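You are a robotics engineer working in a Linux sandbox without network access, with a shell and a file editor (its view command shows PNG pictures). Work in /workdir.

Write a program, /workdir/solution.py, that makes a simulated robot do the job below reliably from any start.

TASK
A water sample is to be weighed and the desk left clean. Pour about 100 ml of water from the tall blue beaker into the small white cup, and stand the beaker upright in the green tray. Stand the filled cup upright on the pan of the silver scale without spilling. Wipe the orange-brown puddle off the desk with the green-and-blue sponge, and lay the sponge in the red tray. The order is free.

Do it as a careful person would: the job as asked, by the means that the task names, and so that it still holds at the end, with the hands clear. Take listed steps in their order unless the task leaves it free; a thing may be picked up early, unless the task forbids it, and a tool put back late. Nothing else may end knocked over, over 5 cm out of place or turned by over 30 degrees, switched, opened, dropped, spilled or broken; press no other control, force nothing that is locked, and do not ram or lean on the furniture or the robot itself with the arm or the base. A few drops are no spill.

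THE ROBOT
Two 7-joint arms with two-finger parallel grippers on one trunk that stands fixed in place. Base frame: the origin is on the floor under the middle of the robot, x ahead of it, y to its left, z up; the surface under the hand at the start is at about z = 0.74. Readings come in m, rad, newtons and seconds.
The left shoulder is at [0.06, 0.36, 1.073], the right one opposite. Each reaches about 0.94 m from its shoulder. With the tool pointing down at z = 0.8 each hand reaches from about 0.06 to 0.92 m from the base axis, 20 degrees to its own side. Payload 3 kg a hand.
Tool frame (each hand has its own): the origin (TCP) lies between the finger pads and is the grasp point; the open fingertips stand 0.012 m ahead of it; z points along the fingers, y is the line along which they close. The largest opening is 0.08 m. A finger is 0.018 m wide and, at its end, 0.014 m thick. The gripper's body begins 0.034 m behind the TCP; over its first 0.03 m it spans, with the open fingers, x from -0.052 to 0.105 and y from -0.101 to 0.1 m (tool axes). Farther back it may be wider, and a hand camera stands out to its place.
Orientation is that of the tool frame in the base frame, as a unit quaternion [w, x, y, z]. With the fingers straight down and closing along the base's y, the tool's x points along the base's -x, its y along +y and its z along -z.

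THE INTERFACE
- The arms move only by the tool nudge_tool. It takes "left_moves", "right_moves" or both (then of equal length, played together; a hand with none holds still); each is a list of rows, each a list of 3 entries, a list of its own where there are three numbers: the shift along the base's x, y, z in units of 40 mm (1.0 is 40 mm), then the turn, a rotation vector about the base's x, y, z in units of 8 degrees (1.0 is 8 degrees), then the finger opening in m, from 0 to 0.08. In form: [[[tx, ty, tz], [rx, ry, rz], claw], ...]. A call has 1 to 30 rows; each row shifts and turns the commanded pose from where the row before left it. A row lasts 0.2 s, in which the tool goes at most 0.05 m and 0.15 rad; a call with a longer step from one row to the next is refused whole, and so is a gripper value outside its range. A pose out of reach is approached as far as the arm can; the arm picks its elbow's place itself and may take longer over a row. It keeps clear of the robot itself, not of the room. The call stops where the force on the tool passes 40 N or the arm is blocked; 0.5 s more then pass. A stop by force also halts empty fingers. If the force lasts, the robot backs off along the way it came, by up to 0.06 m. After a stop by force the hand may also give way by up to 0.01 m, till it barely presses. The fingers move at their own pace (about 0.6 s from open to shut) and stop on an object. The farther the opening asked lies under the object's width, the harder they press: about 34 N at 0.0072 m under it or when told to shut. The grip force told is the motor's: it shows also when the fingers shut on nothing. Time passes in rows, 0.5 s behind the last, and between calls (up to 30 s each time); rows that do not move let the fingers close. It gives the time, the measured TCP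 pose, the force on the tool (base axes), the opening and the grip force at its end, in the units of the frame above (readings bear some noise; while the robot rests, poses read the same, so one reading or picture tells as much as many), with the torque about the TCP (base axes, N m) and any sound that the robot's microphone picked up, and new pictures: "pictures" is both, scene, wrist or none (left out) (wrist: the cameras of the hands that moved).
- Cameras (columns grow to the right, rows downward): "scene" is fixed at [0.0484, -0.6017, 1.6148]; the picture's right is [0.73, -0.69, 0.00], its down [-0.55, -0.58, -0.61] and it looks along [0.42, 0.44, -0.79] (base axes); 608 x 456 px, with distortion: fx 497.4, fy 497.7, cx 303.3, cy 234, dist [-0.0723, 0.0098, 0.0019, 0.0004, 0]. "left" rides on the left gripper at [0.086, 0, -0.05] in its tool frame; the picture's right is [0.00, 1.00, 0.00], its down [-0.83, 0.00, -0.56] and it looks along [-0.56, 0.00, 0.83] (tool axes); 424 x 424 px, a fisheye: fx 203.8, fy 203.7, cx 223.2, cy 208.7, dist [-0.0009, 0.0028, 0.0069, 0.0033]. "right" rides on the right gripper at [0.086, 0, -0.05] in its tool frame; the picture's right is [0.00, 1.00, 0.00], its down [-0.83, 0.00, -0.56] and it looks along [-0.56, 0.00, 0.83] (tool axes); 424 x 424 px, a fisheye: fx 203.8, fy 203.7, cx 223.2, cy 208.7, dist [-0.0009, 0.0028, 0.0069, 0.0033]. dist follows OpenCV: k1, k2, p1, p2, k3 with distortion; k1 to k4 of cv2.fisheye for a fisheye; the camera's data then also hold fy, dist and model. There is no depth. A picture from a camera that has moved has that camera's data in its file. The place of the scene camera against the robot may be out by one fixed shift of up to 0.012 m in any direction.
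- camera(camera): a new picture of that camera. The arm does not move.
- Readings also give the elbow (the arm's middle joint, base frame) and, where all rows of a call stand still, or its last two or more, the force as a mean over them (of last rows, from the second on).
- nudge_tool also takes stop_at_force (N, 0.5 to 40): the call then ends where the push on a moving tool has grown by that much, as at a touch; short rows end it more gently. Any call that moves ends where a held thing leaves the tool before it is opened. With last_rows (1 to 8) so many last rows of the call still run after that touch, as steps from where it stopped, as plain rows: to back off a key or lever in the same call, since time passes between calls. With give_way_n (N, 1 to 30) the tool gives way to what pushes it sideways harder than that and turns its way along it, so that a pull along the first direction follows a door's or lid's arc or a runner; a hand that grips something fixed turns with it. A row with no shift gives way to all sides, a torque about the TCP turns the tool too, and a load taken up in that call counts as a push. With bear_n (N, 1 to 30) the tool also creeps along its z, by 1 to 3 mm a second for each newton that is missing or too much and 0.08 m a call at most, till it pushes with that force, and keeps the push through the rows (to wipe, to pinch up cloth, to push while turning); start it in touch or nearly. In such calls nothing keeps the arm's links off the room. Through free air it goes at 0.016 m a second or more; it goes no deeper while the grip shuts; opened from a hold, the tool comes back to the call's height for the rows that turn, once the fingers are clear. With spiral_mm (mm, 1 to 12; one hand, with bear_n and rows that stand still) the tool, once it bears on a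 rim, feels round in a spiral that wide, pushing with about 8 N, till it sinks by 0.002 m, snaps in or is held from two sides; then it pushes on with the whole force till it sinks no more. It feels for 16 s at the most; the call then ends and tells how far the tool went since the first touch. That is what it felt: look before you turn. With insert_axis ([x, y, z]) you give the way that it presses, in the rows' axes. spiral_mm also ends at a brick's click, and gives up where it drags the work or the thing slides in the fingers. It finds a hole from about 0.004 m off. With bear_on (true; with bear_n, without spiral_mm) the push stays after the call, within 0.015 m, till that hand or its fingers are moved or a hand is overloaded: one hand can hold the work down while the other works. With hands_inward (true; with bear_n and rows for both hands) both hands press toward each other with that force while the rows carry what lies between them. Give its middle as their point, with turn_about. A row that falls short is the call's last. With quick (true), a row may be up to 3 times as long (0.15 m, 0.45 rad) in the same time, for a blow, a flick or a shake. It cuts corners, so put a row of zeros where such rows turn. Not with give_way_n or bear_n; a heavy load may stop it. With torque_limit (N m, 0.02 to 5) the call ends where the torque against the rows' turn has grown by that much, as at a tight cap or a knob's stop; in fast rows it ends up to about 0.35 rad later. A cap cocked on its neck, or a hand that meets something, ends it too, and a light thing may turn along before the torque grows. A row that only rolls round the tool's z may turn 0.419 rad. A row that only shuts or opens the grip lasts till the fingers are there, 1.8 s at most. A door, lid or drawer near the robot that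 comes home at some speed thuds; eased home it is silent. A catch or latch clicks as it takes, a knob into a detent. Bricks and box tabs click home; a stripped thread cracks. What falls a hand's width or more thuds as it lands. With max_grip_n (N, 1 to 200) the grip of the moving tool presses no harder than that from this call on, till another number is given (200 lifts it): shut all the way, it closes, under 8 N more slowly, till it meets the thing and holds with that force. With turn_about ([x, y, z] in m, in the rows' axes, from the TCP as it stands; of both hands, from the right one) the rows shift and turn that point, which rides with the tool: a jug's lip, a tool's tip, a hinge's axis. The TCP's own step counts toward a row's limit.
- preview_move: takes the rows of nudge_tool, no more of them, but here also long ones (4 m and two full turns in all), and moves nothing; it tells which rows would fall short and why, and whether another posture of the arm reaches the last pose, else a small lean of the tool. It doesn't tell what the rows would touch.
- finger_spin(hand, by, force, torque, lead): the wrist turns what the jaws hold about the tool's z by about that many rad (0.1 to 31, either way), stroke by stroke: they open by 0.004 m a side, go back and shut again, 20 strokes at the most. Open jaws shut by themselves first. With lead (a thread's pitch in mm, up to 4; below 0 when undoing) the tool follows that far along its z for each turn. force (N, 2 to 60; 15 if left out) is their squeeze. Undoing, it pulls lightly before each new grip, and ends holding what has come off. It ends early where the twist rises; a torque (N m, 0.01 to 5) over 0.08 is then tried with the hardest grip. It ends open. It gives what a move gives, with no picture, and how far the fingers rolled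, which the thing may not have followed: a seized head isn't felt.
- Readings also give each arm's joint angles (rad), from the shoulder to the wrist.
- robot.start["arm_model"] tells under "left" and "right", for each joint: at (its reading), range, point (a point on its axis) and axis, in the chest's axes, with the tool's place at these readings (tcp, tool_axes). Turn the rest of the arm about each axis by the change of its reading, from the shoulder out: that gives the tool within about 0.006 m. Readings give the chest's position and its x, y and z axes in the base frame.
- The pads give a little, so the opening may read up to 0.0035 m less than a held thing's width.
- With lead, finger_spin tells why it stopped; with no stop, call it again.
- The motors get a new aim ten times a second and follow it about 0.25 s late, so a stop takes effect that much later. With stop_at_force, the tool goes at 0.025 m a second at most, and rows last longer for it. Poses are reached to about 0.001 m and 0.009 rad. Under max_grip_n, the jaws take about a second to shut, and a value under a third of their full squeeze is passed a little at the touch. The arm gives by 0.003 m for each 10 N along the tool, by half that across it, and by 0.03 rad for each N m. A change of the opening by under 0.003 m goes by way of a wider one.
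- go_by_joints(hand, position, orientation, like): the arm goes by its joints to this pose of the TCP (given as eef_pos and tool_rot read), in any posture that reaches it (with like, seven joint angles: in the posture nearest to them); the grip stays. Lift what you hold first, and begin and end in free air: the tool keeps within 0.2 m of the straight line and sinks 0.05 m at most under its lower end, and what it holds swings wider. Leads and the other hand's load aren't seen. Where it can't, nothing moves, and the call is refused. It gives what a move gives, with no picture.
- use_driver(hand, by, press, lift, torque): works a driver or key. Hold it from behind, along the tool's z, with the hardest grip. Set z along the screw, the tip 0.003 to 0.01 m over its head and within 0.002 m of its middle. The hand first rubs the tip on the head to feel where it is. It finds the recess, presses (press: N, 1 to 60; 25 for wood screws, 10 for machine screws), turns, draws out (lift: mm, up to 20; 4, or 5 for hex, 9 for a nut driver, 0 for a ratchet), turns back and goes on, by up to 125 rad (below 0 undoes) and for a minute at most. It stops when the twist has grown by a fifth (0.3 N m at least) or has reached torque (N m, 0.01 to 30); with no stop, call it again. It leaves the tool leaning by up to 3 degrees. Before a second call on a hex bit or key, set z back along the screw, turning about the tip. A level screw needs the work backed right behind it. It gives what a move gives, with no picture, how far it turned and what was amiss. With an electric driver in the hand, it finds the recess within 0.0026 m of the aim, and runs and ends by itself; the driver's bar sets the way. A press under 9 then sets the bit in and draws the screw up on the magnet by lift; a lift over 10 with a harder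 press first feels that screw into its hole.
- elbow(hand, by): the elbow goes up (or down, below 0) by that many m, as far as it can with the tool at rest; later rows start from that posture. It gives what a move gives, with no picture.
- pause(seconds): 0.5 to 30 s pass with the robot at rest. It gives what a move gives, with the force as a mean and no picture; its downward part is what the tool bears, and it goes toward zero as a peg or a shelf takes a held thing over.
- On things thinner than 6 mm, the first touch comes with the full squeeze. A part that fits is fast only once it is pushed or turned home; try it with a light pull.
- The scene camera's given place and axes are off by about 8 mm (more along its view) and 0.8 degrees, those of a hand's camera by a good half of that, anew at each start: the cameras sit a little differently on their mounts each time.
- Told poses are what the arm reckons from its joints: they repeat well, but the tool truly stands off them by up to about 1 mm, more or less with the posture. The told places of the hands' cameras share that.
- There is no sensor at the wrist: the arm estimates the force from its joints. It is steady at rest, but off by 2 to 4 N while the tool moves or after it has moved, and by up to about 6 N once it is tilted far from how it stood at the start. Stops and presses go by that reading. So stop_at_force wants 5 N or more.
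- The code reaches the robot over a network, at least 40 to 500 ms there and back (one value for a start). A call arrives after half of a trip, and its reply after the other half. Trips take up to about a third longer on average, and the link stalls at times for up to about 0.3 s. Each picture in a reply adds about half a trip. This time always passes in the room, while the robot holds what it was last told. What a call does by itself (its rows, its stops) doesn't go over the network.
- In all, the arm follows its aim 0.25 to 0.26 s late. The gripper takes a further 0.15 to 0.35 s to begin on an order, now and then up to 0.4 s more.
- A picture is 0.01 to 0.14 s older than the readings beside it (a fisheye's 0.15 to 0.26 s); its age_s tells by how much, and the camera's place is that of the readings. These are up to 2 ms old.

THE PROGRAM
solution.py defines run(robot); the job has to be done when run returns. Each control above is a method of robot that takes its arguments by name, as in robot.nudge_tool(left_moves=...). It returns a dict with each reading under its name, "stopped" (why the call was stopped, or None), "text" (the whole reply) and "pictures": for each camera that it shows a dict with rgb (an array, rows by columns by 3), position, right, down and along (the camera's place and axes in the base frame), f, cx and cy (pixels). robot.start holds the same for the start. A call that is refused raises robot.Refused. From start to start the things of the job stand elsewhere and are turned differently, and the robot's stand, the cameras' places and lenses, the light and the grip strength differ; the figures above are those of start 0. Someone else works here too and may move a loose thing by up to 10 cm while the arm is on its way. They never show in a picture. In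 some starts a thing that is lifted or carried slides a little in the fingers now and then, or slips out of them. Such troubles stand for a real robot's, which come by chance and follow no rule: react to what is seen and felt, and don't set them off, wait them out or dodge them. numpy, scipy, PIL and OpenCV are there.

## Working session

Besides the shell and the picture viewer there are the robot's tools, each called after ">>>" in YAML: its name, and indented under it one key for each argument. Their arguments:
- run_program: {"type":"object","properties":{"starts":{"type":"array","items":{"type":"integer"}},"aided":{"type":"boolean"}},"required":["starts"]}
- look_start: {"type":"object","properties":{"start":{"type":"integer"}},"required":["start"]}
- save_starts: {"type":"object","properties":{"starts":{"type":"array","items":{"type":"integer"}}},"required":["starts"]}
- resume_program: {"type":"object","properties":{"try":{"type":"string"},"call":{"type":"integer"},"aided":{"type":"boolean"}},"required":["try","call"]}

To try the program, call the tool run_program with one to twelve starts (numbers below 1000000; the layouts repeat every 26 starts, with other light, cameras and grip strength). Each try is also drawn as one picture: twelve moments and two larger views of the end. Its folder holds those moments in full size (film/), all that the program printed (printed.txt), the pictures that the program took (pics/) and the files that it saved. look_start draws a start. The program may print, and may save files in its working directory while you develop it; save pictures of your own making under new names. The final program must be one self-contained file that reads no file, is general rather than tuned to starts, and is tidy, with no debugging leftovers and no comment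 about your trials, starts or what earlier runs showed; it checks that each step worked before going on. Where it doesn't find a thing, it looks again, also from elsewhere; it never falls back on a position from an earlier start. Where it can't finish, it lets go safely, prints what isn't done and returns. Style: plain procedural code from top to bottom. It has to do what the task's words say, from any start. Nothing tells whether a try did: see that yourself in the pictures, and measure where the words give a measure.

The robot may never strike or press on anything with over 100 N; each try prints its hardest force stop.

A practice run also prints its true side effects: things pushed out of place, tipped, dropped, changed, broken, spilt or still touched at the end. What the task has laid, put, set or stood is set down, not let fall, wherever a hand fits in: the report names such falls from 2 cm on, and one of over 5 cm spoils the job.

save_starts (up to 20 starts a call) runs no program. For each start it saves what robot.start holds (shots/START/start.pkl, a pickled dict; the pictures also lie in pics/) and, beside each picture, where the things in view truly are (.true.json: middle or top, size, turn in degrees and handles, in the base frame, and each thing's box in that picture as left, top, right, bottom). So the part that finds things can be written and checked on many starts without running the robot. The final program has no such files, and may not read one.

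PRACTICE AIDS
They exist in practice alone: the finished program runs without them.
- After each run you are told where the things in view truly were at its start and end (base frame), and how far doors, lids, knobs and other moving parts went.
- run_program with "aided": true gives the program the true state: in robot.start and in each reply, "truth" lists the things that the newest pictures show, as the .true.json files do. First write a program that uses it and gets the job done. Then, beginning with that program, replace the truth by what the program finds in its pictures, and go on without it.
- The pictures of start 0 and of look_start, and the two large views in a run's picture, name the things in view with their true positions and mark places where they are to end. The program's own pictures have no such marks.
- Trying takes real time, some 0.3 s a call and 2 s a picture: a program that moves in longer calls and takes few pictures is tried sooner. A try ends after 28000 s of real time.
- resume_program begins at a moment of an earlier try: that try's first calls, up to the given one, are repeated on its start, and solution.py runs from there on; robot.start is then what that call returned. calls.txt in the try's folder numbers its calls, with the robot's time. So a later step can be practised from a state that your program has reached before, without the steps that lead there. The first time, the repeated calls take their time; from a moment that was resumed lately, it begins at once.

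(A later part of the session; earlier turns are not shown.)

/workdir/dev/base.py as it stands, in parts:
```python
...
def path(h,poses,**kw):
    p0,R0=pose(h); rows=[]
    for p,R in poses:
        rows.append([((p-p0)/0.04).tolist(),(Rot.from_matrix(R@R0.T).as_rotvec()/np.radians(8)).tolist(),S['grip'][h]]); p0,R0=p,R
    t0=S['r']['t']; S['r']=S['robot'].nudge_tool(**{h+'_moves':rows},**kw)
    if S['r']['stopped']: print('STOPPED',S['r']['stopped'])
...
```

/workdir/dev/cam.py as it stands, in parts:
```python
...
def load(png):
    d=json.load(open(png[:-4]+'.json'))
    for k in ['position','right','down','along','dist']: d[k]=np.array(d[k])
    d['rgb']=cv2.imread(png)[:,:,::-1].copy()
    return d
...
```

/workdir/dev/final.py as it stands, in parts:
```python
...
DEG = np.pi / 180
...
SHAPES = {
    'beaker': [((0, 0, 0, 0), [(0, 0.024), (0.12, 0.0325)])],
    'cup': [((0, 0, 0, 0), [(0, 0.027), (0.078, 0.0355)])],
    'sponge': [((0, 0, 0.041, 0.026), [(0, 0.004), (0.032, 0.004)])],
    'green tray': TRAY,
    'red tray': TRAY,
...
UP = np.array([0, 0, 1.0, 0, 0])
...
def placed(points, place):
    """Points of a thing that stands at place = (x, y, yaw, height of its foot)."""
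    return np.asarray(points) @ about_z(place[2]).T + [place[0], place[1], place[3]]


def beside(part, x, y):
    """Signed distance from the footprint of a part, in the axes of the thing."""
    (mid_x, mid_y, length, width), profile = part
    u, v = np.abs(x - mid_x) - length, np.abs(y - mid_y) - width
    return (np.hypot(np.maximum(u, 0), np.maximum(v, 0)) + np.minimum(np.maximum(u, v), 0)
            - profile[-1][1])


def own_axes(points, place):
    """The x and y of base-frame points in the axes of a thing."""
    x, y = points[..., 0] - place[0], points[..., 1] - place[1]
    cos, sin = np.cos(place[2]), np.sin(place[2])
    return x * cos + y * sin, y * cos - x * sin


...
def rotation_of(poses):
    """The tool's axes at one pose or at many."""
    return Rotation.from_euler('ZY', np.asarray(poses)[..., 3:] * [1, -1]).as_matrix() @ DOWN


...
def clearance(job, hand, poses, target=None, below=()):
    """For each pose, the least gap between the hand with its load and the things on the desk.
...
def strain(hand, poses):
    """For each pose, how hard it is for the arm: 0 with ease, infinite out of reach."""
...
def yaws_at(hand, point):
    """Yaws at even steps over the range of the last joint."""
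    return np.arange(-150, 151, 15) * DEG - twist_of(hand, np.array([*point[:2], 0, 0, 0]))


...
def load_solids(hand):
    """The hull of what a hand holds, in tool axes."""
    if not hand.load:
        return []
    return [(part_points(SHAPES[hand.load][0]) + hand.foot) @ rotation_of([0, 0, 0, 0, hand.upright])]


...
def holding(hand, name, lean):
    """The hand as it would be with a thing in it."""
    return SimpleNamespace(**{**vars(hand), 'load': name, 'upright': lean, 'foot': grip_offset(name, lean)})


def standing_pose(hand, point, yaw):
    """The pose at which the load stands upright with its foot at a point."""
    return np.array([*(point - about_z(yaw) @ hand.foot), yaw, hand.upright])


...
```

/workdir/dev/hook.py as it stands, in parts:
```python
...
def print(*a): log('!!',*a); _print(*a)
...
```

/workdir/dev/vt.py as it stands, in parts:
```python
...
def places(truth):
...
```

```bash
cd /workdir; cat src/p2_vision.py; cat dev/hook.py; cat dev/build.sh
```

```text
# ---------------------------------------------------------------- pictures

def pixels(view, points):
    """Project base-frame points through the fisheye lens."""
    local = (points - view['eye']) @ view['axes'].T
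    off_axis = np.hypot(local[..., 0], local[..., 1]) + 1e-12
    angle = np.arctan2(off_axis, local[..., 2])
    bent = angle * np.polyval([*view['dist'][::-1], 1], np.minimum(angle, 1.4) ** 2)
    return local[..., :2] * (bent / off_axis)[..., None] * view['focal'] + view['middle']


def sample(view, points, *channels):
    """Channels of the picture at a 2-D array of points; 0 beyond its border."""
    uv = pixels(view, points).astype(np.float32)
    return [cv2.remap(view[name], uv, None, cv2.INTER_LINEAR) for name in channels]


def level(height):
    """The cells of the desk as points at a height."""
    return np.dstack([GRID, np.full(GRID.shape[:2], height)])


def ramp(value, middle, width):
    return np.clip((value - middle) / width, -1, 1)


def outline(view, points, count=72):
    """Points along the silhouette of a convex solid, and their outward steps of one pixel."""
    rays = points - view['eye']
    reach = np.linalg.norm(rays.mean(0))
    axis = rays.mean(0) / reach
    across = np.linalg.svd(axis[None])[2][1:]
    flat = rays @ across.T / (rays @ axis)[:, None]
    hull = flat[cv2.convexHull(flat.astype(np.float32), returnPoints=False)[:, 0]]
    sides = np.roll(hull, -1, 0) - hull
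    lengths = np.linalg.norm(sides, axis=1)
    ends = np.cumsum(lengths)
    along = (np.arange(count) + 0.5) / count * ends[-1]
    side = np.searchsorted(ends, along)
    heading = sides[side] / lengths[side, None]
    edge = hull[side] + heading * (along - ends[side] + lengths[side])[:, None]
    outward = heading[:, ::-1] * [1, -1]
    return view['eye'] + reach * (axis + edge @ across), reach * outward @ across / view['focal'][0]


def climb(score, start, steps):
    """The nearest maximum of a score, to a fiftieth of the steps."""
    size = len(start)
    simplex = np.vstack([np.zeros(size), np.eye(size)])
    best = minimize(lambda move: -score(start + move * steps), simplex[0], method='Nelder-Mead',
                    options={'initial_simplex': simplex, 'xatol': 0.02, 'fatol': 1e-3, 'maxfev': 60 * size})
    return start + best.x * steps


def told_lens(picture, position, rotation):
    """The camera of a picture in the axes of its tool."""
    return {'eye': (np.array(picture['position']) - position) @ rotation,
            'axes': np.array([picture['right'], picture['down'], picture['along']]) @ rotation,
            'focal': np.array([picture['f'], picture['fy']]),
            'middle': np.array([picture['cx'], picture['cy']]),
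            'dist': np.array(picture['dist'])}


def calibrate(lens, images):
    """Find where the camera really sits from the black pads of the open fingers."""
    grey = [cv2.GaussianBlur(image.astype(np.float32).mean(2), (0, 0), 0.8) for image in images]
    light = np.log(np.max([image / np.percentile(image, 85) for image in grey], 0) + 0.03)

    def darkness(shift, widths=(0.8, 1.6)):
        view = dict(lens, eye=lens['eye'] + shift @ lens['axes'], light=light.astype(np.float32))
        total = 0
        for side in (1, -1):
            edge, out = outline(view, PAD * [1, side, 1], 36)
            steps = np.multiply.outer(widths, out)
            total += np.tanh(sample(view, edge + steps, 'light')[0] - sample(view, edge - steps, 'light')[0]).mean()
        return total / 2

    shifts = np.mgrid[-9:10:3, -12:13:3, -24:25:4].reshape(3, -1).T / 1000
    shift = max(shifts, key=lambda shift: darkness(shift, (2, 5)))
    shift = climb(darkness, climb(lambda shift: darkness(shift, (2, 4)), shift, 0.002), 0.001)
    return dict(lens, eye=lens['eye'] + shift @ lens['axes']) if darkness(shift) > 0.35 else lens


def free_pixels(lens, shape, opening, load):
    """Where the picture shows the room rather than the gripper or its load."""
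    free = np.zeros(shape, np.uint8)
    cv2.circle(free, (shape[1] // 2, shape[0] // 2), int(0.55 * shape[0]), 1, -1)
    across = np.tan(np.linspace(-1.25, 1.25, 40)) * 0.06
    body = pixels(lens, np.c_[np.full(40, 0.016), across, np.full(40, -0.031)])
    cv2.fillPoly(free, [np.int32([*body, (body[-1, 0], 2 * shape[0]), (body[0, 0], 2 * shape[0])])], 0)
    for solid in [(FINGER + [0, opening / 2, 0]) * [1, side, 1] for side in (1, -1)] + load:
        edge, out = outline(lens, solid)
        cv2.fillPoly(free, [np.int32(pixels(lens, edge + 4 * out))], 0)
    return free.astype(np.float32)


def develop(image, lens, position, rotation, opening, load):
    """Turn a picture into maps that say, from -1 to 1, how much a pixel looks like each thing."""
    view = dict(lens, eye=position + rotation @ lens['eye'], axes=lens['axes'] @ rotation.T)
    view['free'] = free_pixels(lens, image.shape[:2], opening, load)
    rgb = view['rgb'] = cv2.GaussianBlur(image.astype(np.float32), (0, 0), 0.8)
    glare = rgb.max(2) > 248
    colours, free = sample(view, level(DESK)[12:-12:2, 25:-25:2], 'rgb', 'free')
    colours = colours[(free > 0.99) & (colours.max(2) < 248)]
    if len(colours) < 50:
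        colours = rgb[view['free'] > 0]
    colours = colours[np.argsort(colours.sum(1))]
    rgb = rgb / np.maximum(np.median(colours[len(colours) * 6 // 10:], 0), 1)
    light = rgb.mean(2)
    red, green, blue = np.moveaxis(rgb, 2, 0) / (light + 0.03)
    warm = (red + green) / 2 - blue
    lit = ramp(light, 0.1, 0.04)
    grey = ramp(-np.ptp([red, green, blue], axis=0), -0.2, 0.05)
    view['light'] = np.log(light + 0.03)
    view['tint'] = warm
    view['blue'] = np.minimum(ramp(blue - np.maximum(red, green), 0.11, 0.08), lit)
    view['green'] = np.minimum(ramp(green - np.maximum(red, blue), 0.2, 0.12), lit)
    view['red'] = np.minimum(ramp(red - green - 1.5 * np.maximum(green - blue, 0), 0.35, 0.25), lit)
    view['orange'] = np.minimum(ramp(np.minimum(red - green, green - blue), 0.09, 0.05), ramp(light, 0.25, 0.05))
    view['drops'] = np.where(glare, -1, ramp(-warm, 0.05, 0.03))
    view['cream'] = np.where(glare, -1, np.min([ramp(warm, 0.03, 0.03), grey, ramp(light, 0.17, 0.04)], 0))
    view['black'] = np.minimum(ramp(-light, -0.3, 0.1), np.maximum(grey, ramp(-light, -0.14, 0.03)))
    slope = np.hypot(*np.gradient(view['light']))
    plain = np.minimum(grey, ramp(light, 0.3, 0.1))
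    view['edges'] = np.minimum(ramp(slope, 0.025, 0.02), cv2.erode(plain, np.ones((5, 5))))
    view['mint'] = np.minimum(ramp(green - (red + blue) / 2, 0.035, 0.025), plain)
    return view


# ---------------------------------------------------------------- finding things

def plan_map(views, channel, height):
    """A channel of several views, laid out on the level plane at a height."""
    maps = np.array([sample(view, level(height), channel, 'free') for view in views])
    return (maps[:, 0] * maps[:, 1]).sum(0) / np.maximum(maps[:, 1].sum(0), 1)


def likely_places(views, name, allowed, floor):
    """The places on the desk where the colours of the views best match a thing."""
    yaws, parts = LOOKS[name]
    offsets = np.mgrid[-60:61, -60:61].transpose(1, 2, 0) * CELL
    scores = np.zeros((len(yaws),) + GRID.shape[:2], np.float32)
    for channel, part in parts:
        plan = plan_map(views, channel, floor + part[1][-1][0])
        for score, yaw in zip(scores, yaws):
            gap = beside(part, *own_axes(offsets, (0, 0, yaw)))
            inside = np.abs(gap) < CELL if channel == 'edges' else gap < 0
            around = (gap > 0.008) & (gap < 0.022)
            kernel = inside / inside.sum() - 0.6 * around / around.sum()
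            score += cv2.filter2D(plan, -1, kernel, borderType=cv2.BORDER_CONSTANT)
    best = np.where(allowed, scores.max(0), -9)
    places = []
    for _ in range(3):
        cell = np.unravel_index(best.argmax(), best.shape)
        places.append(np.array([*GRID[cell], yaws[scores[(slice(None), *cell)].argmax()], floor]))
        best[cells_near(GRID[cell], 0.04)] = -9
    return places


def contrast(view, solid, channel, widths=(0.8, 1.8)):
    """How sharply a channel falls off across the silhouette of a solid, and the share of it in view."""
    edge, out = outline(view, solid)
    steps = np.multiply.outer(widths, out)
    inner = sample(view, edge - steps, 'free', channel, 'light')
    outer = sample(view, edge + steps, 'free', channel, 'light')
    free = inner[0] * outer[0]
    by_colour = (inner[1] - outer[1]) / 2
    by_light = np.tanh(np.abs(inner[2] - outer[2]) / 0.15)
    share = {'edges': 1.0, 'cream': 0.45}.get(channel, 0.15)
    return np.array([(free * (share * by_light + (1 - share) * by_colour)).mean(), free.mean()])


def match(views, name, place, widths=(0.8, 1.8)):
    """The contrast of a thing at a place, and the share of it in view, for each view."""
    solids = [(placed(part_points(part), place), channel) for channel, part in LOOKS[name][1]]
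    return np.mean([[contrast(view, *solid, widths) for view in views] for solid in solids], 0)


def settle(views, name, place, places):
    """Shift a thing until its outline best matches the views; also tell how well it does."""
    shares = match(views, name, place)[:, 1]
    order = np.argsort([np.linalg.norm(view['eye'][:2] - place[:2]) - share for view, share in zip(views, shares)])
    views = [views[i] for i in order[:3] if shares[i] > 0.25]
    if not views:
        return place, 0
    place = place.copy()
    size = 3 if len(LOOKS[name][0]) > 1 else 2
    for widths, step in (((2, 5), 0.005), ((0.8, 1.8), 0.0015)):
        place[3] = floor_at(places, place) if name in GOALS else DESK
        place[:size] = climb(lambda trial: match(views, name, [*trial, *place[size:]], widths)[:, 0].sum(),
                             place[:size], step * np.array([1, 1, 12])[:size])
    score, share = match(views, name, place, (1.5, 3)).sum(0)
    return place, score / max(share, 0.45)


def locate(views, name, places, radius=None):
    """Where the views show a thing, within a radius of its last place or anywhere; else None."""
    allowed = np.ones(GRID.shape[:2], bool)
    guesses, floor = [], DESK
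    if name in places:
        guesses, floor = [places[name]], places[name][3]
        if radius:
            allowed = cells_near(places[name], radius)
    if name == 'sponge' and 'green tray' in places:
        allowed &= beside(TRAY[0], *own_axes(GRID, places['green tray'])) > 0.02
    if name == 'monitor':
        allowed &= GRID[..., 0] > 0.45
    guesses += likely_places(views, name, allowed, floor)
    place, fit = max((settle(views, name, guess, places) for guess in guesses), key=lambda found: found[1])
    return place if fit > GOOD_FIT[name] else None


def patches(views, channel, allowed, least):
    """The patches of the desk that show in a channel, largest first, each as its cells."""
    shown = np.uint8((plan_map(views, channel, DESK) > 0.1) & allowed)
    shown = cv2.morphologyEx(shown, cv2.MORPH_OPEN, np.ones((2, 2)))
    count, labels = cv2.connectedComponents(cv2.dilate(shown, np.ones((7, 7))))
    found = [GRID[(labels == label) & (shown > 0)] for label in range(1, count)]
    return sorted((cells for cells in found if len(cells) >= least), key=len, reverse=True)


def cells_near(point, radius):
    return np.linalg.norm(GRID - point[:2], axis=2) < radius


def bare_desk(view, places):
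    """The cells of the desk that no known thing covers in a view."""
    covered = np.zeros_like(view['free'])
    for name, place in places.items():
        for part in SHAPES[name] if name != 'monitor' else []:
            points = placed(part_points(part), place)
            if (points.mean(0) - view['eye']) @ view['axes'][2] > 0.05:
                edge, out = outline(view, points)
                cv2.fillPoly(covered, [np.int32(pixels(view, edge + 10 * out))], 1)
    return (plan_map([dict(view, covered=covered)], 'covered', DESK) < 0.5) & (GRID[..., 0] > 0.29)


def inner_radius(name, height):
    return np.interp(height, *np.transpose(INSIDES[name]))


def water_ml(view, name, foot):
    """The water in an upright vessel, from the height of the edge of its surface; None if no edge shows."""
    bottom, top = INSIDES[name][0][0], height_of(name)
    heights = np.arange(bottom + 0.004, top - 0.008, 0.0005)
    unit = ring(1.0, 90)
    edge = foot + unit * inner_radius(name, heights)[:, None, None] + UP[:3] * heights[:, None, None]
    rays = edge - view['eye']
    at_rim = view['eye'] + rays * ((foot[2] + top - view['eye'][2]) / rays[..., 2:])
    open_to_view = np.linalg.norm(at_rim[..., :2] - foot[:2], axis=2) < inner_radius(name, top) - 0.003
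    step = unit * np.linalg.norm(rays, axis=2, keepdims=True) * 1.5 / view['focal'][0]
    water, _ = sample(view, edge - step, 'tint', 'free')
    wall, free = sample(view, edge + step, 'tint', 'free')
    weight = open_to_view * free
    scores = (weight * np.tanh((water - wall) / WATER_TINT[name])).sum(1) / (weight.sum(1) + 8)
    scores = np.convolve(scores, np.hanning(7) / 3, 'same')
    if scores.max() < 0.15:
        return None
    slices = np.linspace(bottom, heights[scores.argmax()], 50)
    return 1e6 * np.mean(np.pi * inner_radius(name, slices) ** 2) * (slices[-1] - bottom)




# ---- development hooks
import pickle, traceback, time
_N={'blue beaker':'beaker','small white cup':'cup','green pass tray':'green tray','red rework tray':'red tray','kitchen scale':'scale','sponge':'sponge','small monitor':'monitor'}
_n=[0]
def log(*a):
    with open('log.txt','a') as f: _print(*a,file=f)
_print=print
def print(*a): log('!!',*a); _print(*a)
def _where(): return '>'.join(f.name for f in traceback.extract_stack()[:-2] if f.name not in('<lambda>','run','_snap','look','_obs','_w') and 'solution' in f.filename)
_snapshot=snapshot
def _snap(job,hand):
    out=_snapshot(job,hand); _n[0]+=1
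    d=dict(pic=out[0],position=out[1],axes=out[2],side=hand.side,width=job.reply[hand.side+'_gripper_width'],load=hand.load,upright=hand.upright,foot=hand.foot,lens=hand.lens,truth=job.reply.get('truth'),where=_where(),places=dict(job.places),t=job.reply['t'],pose=pose_of(job,hand))
    pickle.dump(d,open(f'v{_n[0]:03d}.pkl','wb')); return out
snapshot=_snap
_observe=observe
def _obs(job,hand,target):
    old=dict(job.places); v=_observe(job,hand,target); T={_N.get(t['name']):t for t in job.reply.get('truth') or []}
    e=np.round((job.places[target][:2]-T[target]['centre'][:2])*1000,1) if target in T else ''
    log(f"  t{job.reply['t']:.0f} v{_n[0]} {_where()} {target}",'SEEN' if v else 'NOT SEEN','err',e,'pose',np.round(pose_of(job,hand)/[1,1,1,DEG,DEG],3).tolist(),'moved',{k:np.round((job.places[k]-old[k])[:2]*1000).tolist() for k in old if np.linalg.norm((job.places[k]-old[k])[:2])>.006})
    return v
observe=_obs
_nudge=nudge
def nudge(job,hand,rows,**k):
    try: return _nudge(job,hand,rows,**k)
    finally:
        r=job.reply; h=hand.side
        if r['stopped'] or 'bear_n' in k or r.get('heard'): log(f"  t{r['t']:.0f} {_where()} {k} stop={str(r['stopped'])[:30]} z={r[h+'_eef_pos'][2]} F={r[h+'_force']} w={r[h+'_gripper_width']} {r.get('heard') or ''}")
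_reachable=reachable
def reachable(job,hand,keys):
    ok=_reachable(job,hand,keys)
    if not ok: log('  unreachable',_where(),np.round(np.array(keys)[[0,-1]]/[1,1,1,DEG,DEG],2).tolist())
    return ok
_survey=survey
def survey(job):
    s=_survey(job); log(f"  t{job.reply['t']:.0f} survey missing",set(LOOKS)-s,{k:np.round(v[:2],3).tolist() for k,v in job.places.items()},'puddle',[len(c) for c in job.puddles],job.spill); return s
_wet=wet_patches
def wet_patches(job,hand,spot,ch,dist):
    p=_wet(job,hand,spot,ch,dist); log(f"  t{job.reply['t']:.0f} v{_n[0]} wet {ch}",[(len(c),np.round(c.mean(0),3).tolist()) for c in p]); return p
_cb=check_beaker
def check_beaker(job,hand):
    ml=_cb(job,hand); q=pose_of(job,hand); t=[t for t in job.reply.get('truth') or [] if t['name']=='blue beaker']
    log(f"  t{job.reply['t']:.0f} v{_n[0]} inhand",np.round(hand.foot*1000,1),'true',t and (np.round(((t[0]['centre']-q[:3])@about_z(q[3])-[0,0,.06])*1000,1),t[0]['tilt']),'ml',ml,'w',job.reply[hand.side+'_gripper_width'],'gf',job.reply[hand.side+'_gripper_force']); return ml
cd /workdir; cat src/p1_head.py src/p2_vision.py src/p3_motion.py src/p4_job.py src/p5_steps.py > dev/final.py
if [ "$1" = final ]; then cp dev/final.py solution.py; else cat dev/final.py dev/hook.py $1 > solution.py; fi
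python -m py_compile solution.py && wc -l solution.py
```

```bash
cd /workdir; cut -c1-220 runs/018_start38/log.txt | tail -70; cat runs/018_start38/printed.txt
```

```text
  t30 survey missing set() {'monitor': [0.852, -0.357], 'green tray': [0.387, -0.458], 'red tray': [0.841, -0.015], 'scale': [0.738, 0.217], 'beaker': [0.661, -0.149], 'cup': [0.551, 0.176], 'sponge': [0.397, 0.236]} pud
  t38 v7 pour_sample>pick_up>arrive beaker SEEN err [-0.9  0.7] pose [0.662, -0.151, 0.901, -55.436, -34.888] moved {}
  t40 v8 pour_sample>pick_up beaker SEEN err [-0.9  1.1] pose [0.663, -0.149, 0.888, -55.821, -35.314] moved {}
  t48 v9 inhand [  -2.5   -0.  -102.7] true (array([  -1.3,    0.3, -103.2]), 0) ml 153.9183402435334 w 0.0643 gf 31.4
  t52 v10 pour_sample>tip>arrive cup SEEN err [-2.6  0.1] pose [0.629, 0.106, 0.881, -42.84, -35.052] moved {}
  t56 v11 pour_sample>tip cup SEEN err [-2.2 -0.1] pose [0.587, 0.142, 0.871, -42.093, 0.7] moved {}
  t64 v12 pour_sample>tip cup SEEN err [-2.   0.7] pose [0.625, 0.106, 0.881, -42.258, -34.919] moved {}
  t64 v13 inhand [  -5.5   -0.  -103. ] true (array([-3.700e+00, -1.000e-01, -1.028e+02]), 0) ml 59.02855661427124 w 0.0632 gf 28.1
!! ml 153.9183402435334 59.02855661427124 106.76557922531391
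  t74 v14 stow>put_away>arrive green tray SEEN err [-0.9 -1.4] pose [0.39, -0.462, 0.88, -46.623, -34.928] moved {}
  t78 stow>put_away>set_down>touch_down {'stop_at_force': 5} stop=stopped in row 14 (right hand) z=0.8472 F=[-0.4, -0.3, -1.8] w=0.0632 
  t82 v15 stow>put_away beaker SEEN err [-0.1  0.2] pose [0.39, -0.46, 0.91, -46.877, -35.033] moved {}
  t88 v16 stow>pick_up>arrive cup SEEN err [-0.8 -0.4] pose [0.547, 0.178, 0.9, -5.502, 0.114] moved {}
  t90 v17 stow>pick_up cup SEEN err [-0.2 -0.4] pose [0.549, 0.177, 0.846, -5.616, 0.114] moved {}
  t101 v18 stow>put_away>arrive scale NOT SEEN err [-2.8 -3.3] pose [0.756, 0.217, 0.829, -11.25, -0.228] moved {}
  t105 v19 stow>put_away>arrive>search scale SEEN err [-0.2 -0.5] pose [0.769, 0.166, 0.858, -56.873, -0.101] moved {}
  t107 v20 stow>put_away>arrive scale SEEN err [-0.1 -0.5] pose [0.759, 0.219, 0.829, -56.462, -0.0] moved {}
  t111 stow>put_away>set_down>touch_down {'stop_at_force': 5} stop=stopped in row 8 (left hand):  z=0.8131 F=[0.1, 0.1, 1.4] w=0.0689 
  t115 v21 stow>put_away cup SEEN err [ 1.  -1.3] pose [0.758, 0.22, 0.91, -56.462, 0.047] moved {}
  t124 v22 wet drops []
  t128 v23 wet orange [(313, [0.352, 0.004])]
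  t131 v24 wipe_desk>pick_up>arrive sponge SEEN err [-1.3 -0.8] pose [0.396, 0.236, 0.9, 1.811, -12.169] moved {}
  t133 v25 wipe_desk>pick_up sponge SEEN err [-1.5  0.4] pose [0.397, 0.236, 0.799, 1.858, -11.823] moved {}
  t149 wipe_desk>wipe>touch_down {'stop_at_force': 5} stop=stopped in row 17 (left hand): z=0.7638 F=[-1.1, 0.4, 2.9] w=0.0191 
  t152 wipe_desk>wipe>move>play {'bear_n': 6} stop=None z=0.7603 F=[-1.1, -5.1, 8.0] w=0.0191 
  t156 wipe_desk>wipe>move>play {'bear_n': 6} stop=None z=0.7606 F=[-0.6, 3.4, 6.8] w=0.0192 
  t157 wipe_desk>wipe>move>play {'bear_n': 6} stop=None z=0.7595 F=[-4.4, -0.8, 8.3] w=0.0193 
  t161 wipe_desk>wipe>move>play {'bear_n': 6} stop=None z=0.7602 F=[-2.2, -3.4, 6.2] w=0.0192 
  t164 wipe_desk>wipe>move>play {'bear_n': 6} stop=None z=0.7597 F=[-1.7, 4.7, 6.5] w=0.0192 
  t168 v26 wet orange []
!! Trying to lay the sponge in the red tray: the left hand has no clear way to the red tray
  t174 clear_hands>put_on_desk>set_down>touch_down {'stop_at_force': 5} stop=stopped in row 16 (left hand): z=0.7649 F=[-0.2, -0.7, 1.8] w=0.019 
  t207 survey missing set() {'monitor': [0.85, -0.356], 'green tray': [0.387, -0.458], 'red tray': [0.84, -0.013], 'scale': [0.738, 0.216], 'beaker': [0.387, -0.459], 'cup': [0.758, 0.216], 'sponge': [0.44, -0.021]} pudd
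  t215 v33 stow>pick_up>arrive sponge SEEN err [-1.3 -0.1] pose [0.439, -0.02, 0.899, 0.23, 0.459] moved {}
  t217 v34 stow>pick_up sponge SEEN err [-1.3  0.1] pose [0.441, -0.02, 0.8, 0.344, -0.229] moved {}
!! Trying to lay the sponge in the red tray: the left hand has no clear way to the red tray
  t233 clear_hands>put_on_desk>set_down>touch_down {'stop_at_force': 5} stop=stopped in row 17 (left hand): z=0.7641 F=[0.2, 0.7, 1.4] w=0.019 
  t268 survey missing set() {'monitor': [0.851, -0.356], 'green tray': [0.386, -0.458], 'red tray': [0.84, -0.015], 'scale': [0.738, 0.216], 'beaker': [0.386, -0.459], 'cup': [0.753, 0.215], 'sponge': [0.438, -0.022]} pu
  t276 v41 stow>pick_up>arrive sponge SEEN err [-0.7 -0.5] pose [0.438, -0.023, 0.9, -0.344, 0.115] moved {}
  t278 v42 stow>pick_up sponge SEEN err [-0.7 -0.1] pose [0.439, -0.021, 0.8, -0.459, -0.116] moved {}
!! Trying to lay the sponge in the red tray: the left hand has no clear way to the red tray
  t293 clear_hands>put_on_desk>set_down>touch_down {'stop_at_force': 5} stop=stopped in row 17 (left hand): z=0.7624 F=[-0.5, 1.6, 1.3] w=0.0198 
  t326 survey missing set() {'monitor': [0.852, -0.356], 'green tray': [0.387, -0.458], 'red tray': [0.841, -0.014], 'scale': [0.738, 0.217], 'beaker': [0.387, -0.459], 'cup': [0.754, 0.215], 'sponge': [0.439, -0.022]} p
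!! Not done: lay the sponge in the red tray
ml 153.9183402435334 59.02855661427124 106.76557922531391
Trying to lay the sponge in the red tray: the left hand has no clear way to the red tray
Trying to lay the sponge in the red tray: the left hand has no clear way to the red tray
Trying to lay the sponge in the red tray: the left hand has no clear way to the red tray
Not done: lay the sponge in the red tray
```

```bash
cd /workdir; cat dev/vt.py dev/sv.py dev/ed.py; cut -c1-240 runs/018_start43/log.txt | tail -32; cat runs/018_start43/printed.txt
```

```text
import os,glob,pickle,time,sys; os.chdir('/workdir'); sys.path.insert(0,'dev')
exec(open('src/p1_head.py').read()+open('src/p2_vision.py').read())
from mont import mont
AX=np.array([[0,1,0],[-.8265,0,-.563],[-.563,0,.8265]]); AX/=np.linalg.norm(AX,axis=1)[:,None]; AT=np.array([.0862,0,-.0497])
NAMES={'blue beaker':'beaker','small white cup':'cup','green pass tray':'green tray','red rework tray':'red tray','kitchen scale':'scale','sponge':'sponge','small monitor':'monitor'}
def tool(c):
    R=np.array([c['right'],c['down'],c['along']]).T@AX; return np.array(c['position'])-R@AT,R
def places(truth):
    T={}
    for t in truth:
        n=NAMES.get(t['name'])
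        if not n: continue
        yaw=np.radians(t.get('yaw',0))
        if n=='sponge': k=np.array(t['corners']); d=k[1]-k[0]; d=d if np.hypot(*d[:2])>.075 else k[2]-k[1]; yaw=np.arctan2(d[1],d[0])
        if n=='scale': yaw+=np.pi/2
        if n=='monitor': yaw-=np.pi/2
        T[n]=np.array([*t['centre'][:2],yaw,t['foot_top_z'][0] if 'foot_top_z' in t else t['top_z']-.032])
    return T
def survey(d):
    views=[];T={};info=[]
    for h in ('left','right'):
        R=[pickle.load(open(f,'rb')) for f in sorted(glob.glob(f'{d}/snap*_{h}.pkl'))][:3]; C=[r['pictures'][h] for r in R]
        for r in R: T.update(places(r['truth']))
        l0=told_lens(C[0],*tool(C[0])); lens=calibrate(l0,[c['rgb'] for c in C]); info.append(np.round((lens['eye']-l0['eye'])@AX.T*1000,1))
        views+=[dict(develop(c['rgb'],lens,*tool(c),0.08,[]),raw=c['rgb'],lens=lens) for c in C]
    return views,T,info
def draw(v,curves,sc=1.5,gamma=.8):
    im=cv2.resize((255*(v['raw'][:,:,::-1]/255)**gamma*(0.5+.5*v['free'][...,None])).astype(np.uint8),None,fx=sc,fy=sc,interpolation=cv2.INTER_CUBIC)
    for cu in curves:
        for q in (pixels(v,cu)+.5)*sc-.5: cv2.circle(im,(int(round(q[0])),int(round(q[1]))),1,(0,0,255),-1)
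    return im
def err(n,p,t):
    if p is None or t is None: return None
    a=(p[2]-t[2]+np.pi/2)%np.pi-np.pi/2 if n not in('cup','beaker') else 0
    return np.round([*(p[:2]-t[:2])*1000,a/DEG],1)
exec(open('src/p3_motion.py').read()+open('src/p4_job.py').read()+open('src/p5_steps.py').read())
def lv(run,k,mask=True):
    d=pickle.load(open(f'runs/{run}/v{k:03d}.pkl','rb')); lens=d['lens']
    if lens is None:
        for j in range(k,k+9):
            e=pickle.load(open(f'runs/{run}/v{j:03d}.pkl','rb'))
            if e['side']==d['side'] and e['lens'] is not None: lens=e['lens']; break
        else: lens=told_lens(d['pic'],d['position'],d['axes'])
    h=SimpleNamespace(load=d['load'],upright=d['upright'],foot=d['foot'],lens=lens)
    v=dict(develop(d['pic']['rgb'],lens,d['position'],d['axes'],d['width'],load_solids(h) if mask else []),raw=d['pic']['rgb']); d['hand']=h; d['T']=places(d['truth'] or [])
    return v,d
def allv(run): return [int(f[-7:-4]) for f in sorted(glob.glob(f'runs/{run}/v*.pkl'))]
from vt import *
# usage: sv.py scale cols run:k,k,k ...
ims=[];lab=[]
for a in sys.argv[3:]:
    run,ks=a.split(':'); run=os.path.basename(sorted(glob.glob(f'runs/*_start{run}'))[-1]) if run.isdigit() else run
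    for k in ks.split(','):
        v,d=lv(run,int(k)); ims.append(draw(v,[],float(sys.argv[1]))); lab.append(f"{run.split('start')[1]}:{k}")
mont(ims,int(sys.argv[2]),'dev/v.png',lab); print('ok')
def sub(f,*pairs):
    f='/workdir/src/'+f; s=open(f).read()
    for a,b in zip(pairs[::2],pairs[1::2]):
        assert s.count(a)==1,(s.count(a),a); s=s.replace(a,b)
    open(f,'w').write(s)
def fn(f,name,new):
    """replace a whole top-level function"""
    import re
    f='/workdir/src/'+f; s=open(f).read(); a=s.index('def '+name+'('); m=re.search(r'\n\n\n(?=\S)|\n\n\n\Z|\Z',s[a:]); b=a+m.start()
    s=s[:a]+new.strip('\n')+s[b:] if new else s[:a]+s[b+3:]
    open(f,'w').write(s if s.endswith('\n') else s+'\n')
  t63 v9 inhand [  -1.9   -0.2 -104.9] true (array([  -1.3,   -0.4, -102.8]), 0) ml 161.08601741488897 w 0.0635 gf 40.0
  t75 v10 pour_sample>tip>arrive cup SEEN err [-0.1  0.4] pose [0.418, 0.245, 0.883, 140.853, -34.799] moved {}
  t80 v11 pour_sample>tip cup SEEN err [-0.7  0.2] pose [0.456, 0.211, 0.872, 141.101, 1.087] moved {}
  t89 v12 pour_sample>tip cup SEEN err [-0.7  0.4] pose [0.416, 0.244, 0.882, 140.773, -35.111] moved {}
  t90 v13 inhand [-1.900e+00 -1.000e-01 -1.023e+02] true (array([  -1.8,    0.7, -102.4]), 1) ml 63.81251833041107 w 0.0632 gf 39.5
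!! ml 161.08601741488897 63.81251833041107 100.94433111872274
  t102 v14 stow>put_away>arrive green tray SEEN err [-1.2  2.1] pose [0.642, -0.302, 0.88, 140.32, -34.975] moved {}
  t107 stow>put_away>set_down>touch_down {'stop_at_force': 5} stop=stopped in row 13 (right hand) z=0.8468 F=[-0.8, 1.2, 1.9] w=0.0632 
  t112 v15 stow>put_away beaker SEEN err [-0.3  0.3] pose [0.637, -0.298, 0.91, 140.455, -34.95] moved {}
  t122 v16 stow>pick_up>arrive cup SEEN err [ 0.5 -0.2] pose [0.496, 0.177, 0.9, -7.339, -0.236] moved {}
  t125 v17 stow>pick_up cup SEEN err [ 1.6 -0.9] pose [0.498, 0.179, 0.846, -7.796, 0.138] moved {}
  t138 v18 stow>put_away>arrive scale SEEN err [-0.7  0.2] pose [0.737, 0.268, 0.83, -8.024, 0.327] moved {}
  t143 stow>put_away>set_down>touch_down {'stop_at_force': 5} stop=stopped in row 8 (left hand):  z=0.8137 F=[1.2, 0.9, -0.7] w=0.0689 
  t148 v19 stow>put_away cup SEEN err [0.2 0.3] pose [0.737, 0.27, 0.91, -8.025, -0.359] moved {}
  t157 v20 wet drops []
  t160 v21 wet orange [(372, [0.404, 0.059])]
  t165 v22 wipe_desk>pick_up>arrive sponge SEEN err [-1.5  0.5] pose [0.333, 0.387, 0.899, -35.44, -23.836] moved {}
  t168 v23 wipe_desk>pick_up sponge SEEN err [-0.9  1.6] pose [0.332, 0.387, 0.8, -35.44, -23.836] moved {}
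  t186 wipe_desk>wipe>touch_down {'stop_at_force': 5} stop=stopped in row 15 (left hand): z=0.7693 F=[1.1, 0.7, 2.6] w=0.0159 
  t187 wipe_desk>wipe>touch_down {'stop_at_force': 7} stop=stopped in row 4 (left hand):  z=0.7657 F=[0.3, 1.4, 2.7] w=0.0159 
  t189 wipe_desk>wipe>touch_down {'stop_at_force': 9} stop=stopped in row 5 (left hand):  z=0.7634 F=[-0.5, 1.0, 5.1] w=0.0159 
  t193 wipe_desk>wipe>move>play {'bear_n': 6} stop=None z=0.7629 F=[-2.3, -0.4, 6.0] w=0.0159 
  t197 wipe_desk>wipe>move>play {'bear_n': 6} stop=None z=0.7624 F=[2.0, 3.0, 7.3] w=0.0159 
  t199 wipe_desk>wipe>move>play {'bear_n': 6} stop=None z=0.7586 F=[-7.4, 8.2, 15.9] w=0.0165 
  t202 wipe_desk>wipe>move>play {'bear_n': 6} stop=None z=0.7619 F=[-2.8, -3.0, 8.0] w=0.0159 
  t206 wipe_desk>wipe>move>play {'bear_n': 6} stop=None z=0.7629 F=[3.5, 1.9, 5.6] w=0.0159 
  t211 v24 wet orange []
  t218 v25 stow>put_away>arrive red tray SEEN err [-0.1 -0.7] pose [0.823, 0.069, 0.807, -185.711, -23.805] moved {}
  t223 stow>put_away>set_down>touch_down {'stop_at_force': 5} stop=stopped in row 11 (left hand): z=0.7837 F=[1.9, 1.3, 4.5] w=0.0046 
!! Trying to lay the sponge in the red tray: the sponge slipped out of the left hand
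  t268 survey missing set() {'monitor': [0.839, -0.306], 'green tray': [0.647, -0.304], 'red tray': [0.821, 0.005], 'scale': [0.719, 0.269], 'beaker': [0.637, -0.3], 'cup': [0.739, 0.273], 'sponge': [0.815, 0.024]} puddle [] [0.40480229 0.0
!! Done.
ml 161.08601741488897 63.81251833041107 100.94433111872274
Trying to lay the sponge in the red tray: the sponge slipped out of the left hand
Done.
```

```bash
cd /workdir; cat > dev/t1.py <<'E'
import sys,pickle; sys.path.insert(0,'/workdir/dev')
from final import *
d=pickle.load(open('runs/018_start38/v026.pkl','rb'))
job=SimpleNamespace(places=d['places'])
print({k:np.round(v/[1,1,DEG,1],3).tolist() for k,v in job.places.items()})
hand=SimpleNamespace(side='left', sign=1, shoulder=np.array([0.06,0.36,1.073]),opening=0,yaw=0.0,lens=None,load=None,upright=0.0,foot=None)
for lean in (0,10,-12,18,-24,24,30):
  h=holding(hand,'sponge',lean*DEG)
  footprint = load_solids(h)[0][:32]
  footprint = np.vstack([footprint, [(x, y, 0) for x in (-0.009, 0.009) for y in (-0.048, 0.048)]])
  for x in (0,-.032,.032):
    point = placed([x, 0, 0.004], job.places['red tray'])
    for yaw in yaws_at(h, point):
        pose = standing_pose(h, point, yaw)
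        feet = pose[:3] + footprint @ rotation_of(pose).T
        room = -beside(SHAPES['red tray'][0], *own_axes(feet, job.places['red tray'])).max()
        keys=np.array([pose+UP*.041,pose])
        if room>0.008 and np.isfinite(strain(h,keys).max()): print(lean,x,round(yaw/DEG),round(room,3),strain(h,keys).round(1),clearance(job,h,keys,below=['red tray']).round(4))
E
python dev/t1.py
```

```text
{'monitor': [0.852, -0.357, 0.039, 0.74], 'green tray': [0.386, -0.456, -54.903, 0.74], 'red tray': [0.841, -0.015, -89.35, 0.74], 'scale': [0.741, 0.22, -0.458, 0.74], 'beaker': [0.386, -0.457, -46.977, 0.744], 'cup': [0.76, 0.218, 0.0, 0.758], 'sponge': [0.396, 0.237, 1.042, 0.74]}
-24 -0.032 -219 0.013 [6.  6.7] [0.0487 0.0167]
-24 -0.032 -204 0.013 [3.7 4.5] [0.0305 0.0167]
-24 -0.032 -189 0.016 [3.  3.7] [0.0111 0.0111]
24 -0.032 -39 0.013 [2.9 3.7] [ 0.035  -0.0023]
24 -0.032 -24 0.013 [2.7 3.5] [0.0305 0.0075]
24 -0.032 -9 0.016 [2.9 3.7] [0.0111 0.0102]
30 0 -26 0.013 [2.8 3.8] [0.0254 0.003 ]
30 -0.032 -54 0.016 [2.5 3.3] [ 0.0252 -0.0074]
30 -0.032 -39 0.013 [1.9 2.6] [ 0.0251 -0.0077]
30 -0.032 -24 0.013 [1.7 2.4] [0.0303 0.003 ]
30 -0.032 -9 0.016 [1.9 2.6] [0.0147 0.0033]
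30 -0.032 6 0.018 [2.5 3.3] [0.006  0.0034]
```

```bash
cd /workdir; python dev/sv.py 1 4 43:22,23,24,25 50:22,23,24,25 && ls runs/018_start43 runs/018_start43/film; cut -c1-240 runs/018_start50/log.txt | tail -22
```

```text
ok
runs/018_start43:
calls.txt
film
film.png
log.txt
pics
printed.txt
solution.py
v001.pkl
v002.pkl
v003.pkl
v004.pkl
v005.pkl
v006.pkl
v007.pkl
v008.pkl
v009.pkl
v010.pkl
v011.pkl
v012.pkl
v013.pkl
v014.pkl
v015.pkl
v016.pkl
v017.pkl
v018.pkl
v019.pkl
v020.pkl
v021.pkl
v022.pkl
v023.pkl
v024.pkl
v025.pkl
v026.pkl
v027.pkl
v028.pkl
v029.pkl
v030.pkl
v031.pkl

runs/018_start43/film:
00_0s.png
01_17s.png
02_37s.png
03_58s.png
04_79s.png
05_98s.png
06_118s.png
07_138s.png
08_164s.png
09_197s.png
10_235s.png
11_269s.png
  t133 v20 stow>pick_up cup SEEN err [ 1.5 -0.8] pose [0.516, -0.061, 0.845, 2.521, -0.458] moved {}
  t145 v21 stow>put_away>arrive scale SEEN err [0.3 0.7] pose [0.752, 0.22, 0.829, 3.208, 0.111] moved {}
  t149 stow>put_away>set_down>touch_down {'stop_at_force': 5} stop=stopped in row 8 (left hand):  z=0.8133 F=[0.0, -1.4, -1.3] w=0.0691 
  t153 v22 stow>put_away cup SEEN err [1.6 1. ] pose [0.752, 0.221, 0.91, 3.669, -0.107] moved {}
  t163 v23 wet drops []
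  t166 v24 wet orange [(339, [0.356, 0.006])]
  t170 v25 wipe_desk>pick_up>arrive sponge SEEN err [0.  0.3] pose [0.33, 0.321, 0.901, -8.801, -23.862] moved {}
  t172 v26 wipe_desk>pick_up sponge SEEN err [-0.9  1.9] pose [0.329, 0.322, 0.8, -9.266, -24.198] moved {}
  t189 wipe_desk>wipe>touch_down {'stop_at_force': 5} stop=stopped in row 15 (left hand): z=0.7672 F=[0.1, -0.8, 1.1] w=0.0179 
  t190 wipe_desk>wipe>touch_down {'stop_at_force': 7} stop=stopped in row 4 (left hand):  z=0.7639 F=[-0.3, -1.0, 4.9] w=0.0179 
  t194 wipe_desk>wipe>move>play {'bear_n': 6} stop=None z=0.7618 F=[0.4, -4.7, 5.0] w=0.0179 
  t197 wipe_desk>wipe>move>play {'bear_n': 6} stop=None z=0.7614 F=[-0.7, 3.7, 6.5] w=0.0179 
  t199 wipe_desk>wipe>move>play {'bear_n': 6} stop=None z=0.7581 F=[-9.5, -0.2, 13.8] w=0.0182 
  t202 wipe_desk>wipe>move>play {'bear_n': 6} stop=None z=0.7603 F=[-2.0, -5.4, 6.5] w=0.0182 
  t206 wipe_desk>wipe>move>play {'bear_n': 6} stop=None z=0.7606 F=[-1.7, 3.4, 6.5] w=0.0182 
  t210 v27 wet orange []
  t219 v28 stow>put_away>arrive red tray SEEN err [0.1 2. ] pose [0.837, 0.022, 0.808, -203.743, -23.973] moved {}
  t224 stow>put_away>set_down>touch_down {'stop_at_force': 5} stop=stopped in row 15 (left hand): z=0.7697 F=[0.0, -0.8, 2.4] w=0.0179 
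  t226 stow>put_away>set_down>touch_down {'stop_at_force': 7} stop=stopped in row 6 (left hand):  z=0.7659 F=[0.4, -0.2, 4.2] w=0.0179 
  t232 v29 stow>put_away sponge SEEN err [-0.1  1. ] pose [0.834, 0.024, 0.908, -203.636, -24.208] moved {}
  t264 survey missing set() {'monitor': [0.845, -0.356], 'green tray': [0.479, -0.465], 'red tray': [0.838, -0.01], 'scale': [0.734, 0.222], 'beaker': [0.479, -0.462], 'cup': [0.756, 0.222], 'sponge': [0.837, 0.024]} puddle [] [0.35418405 0
!! Done.
```

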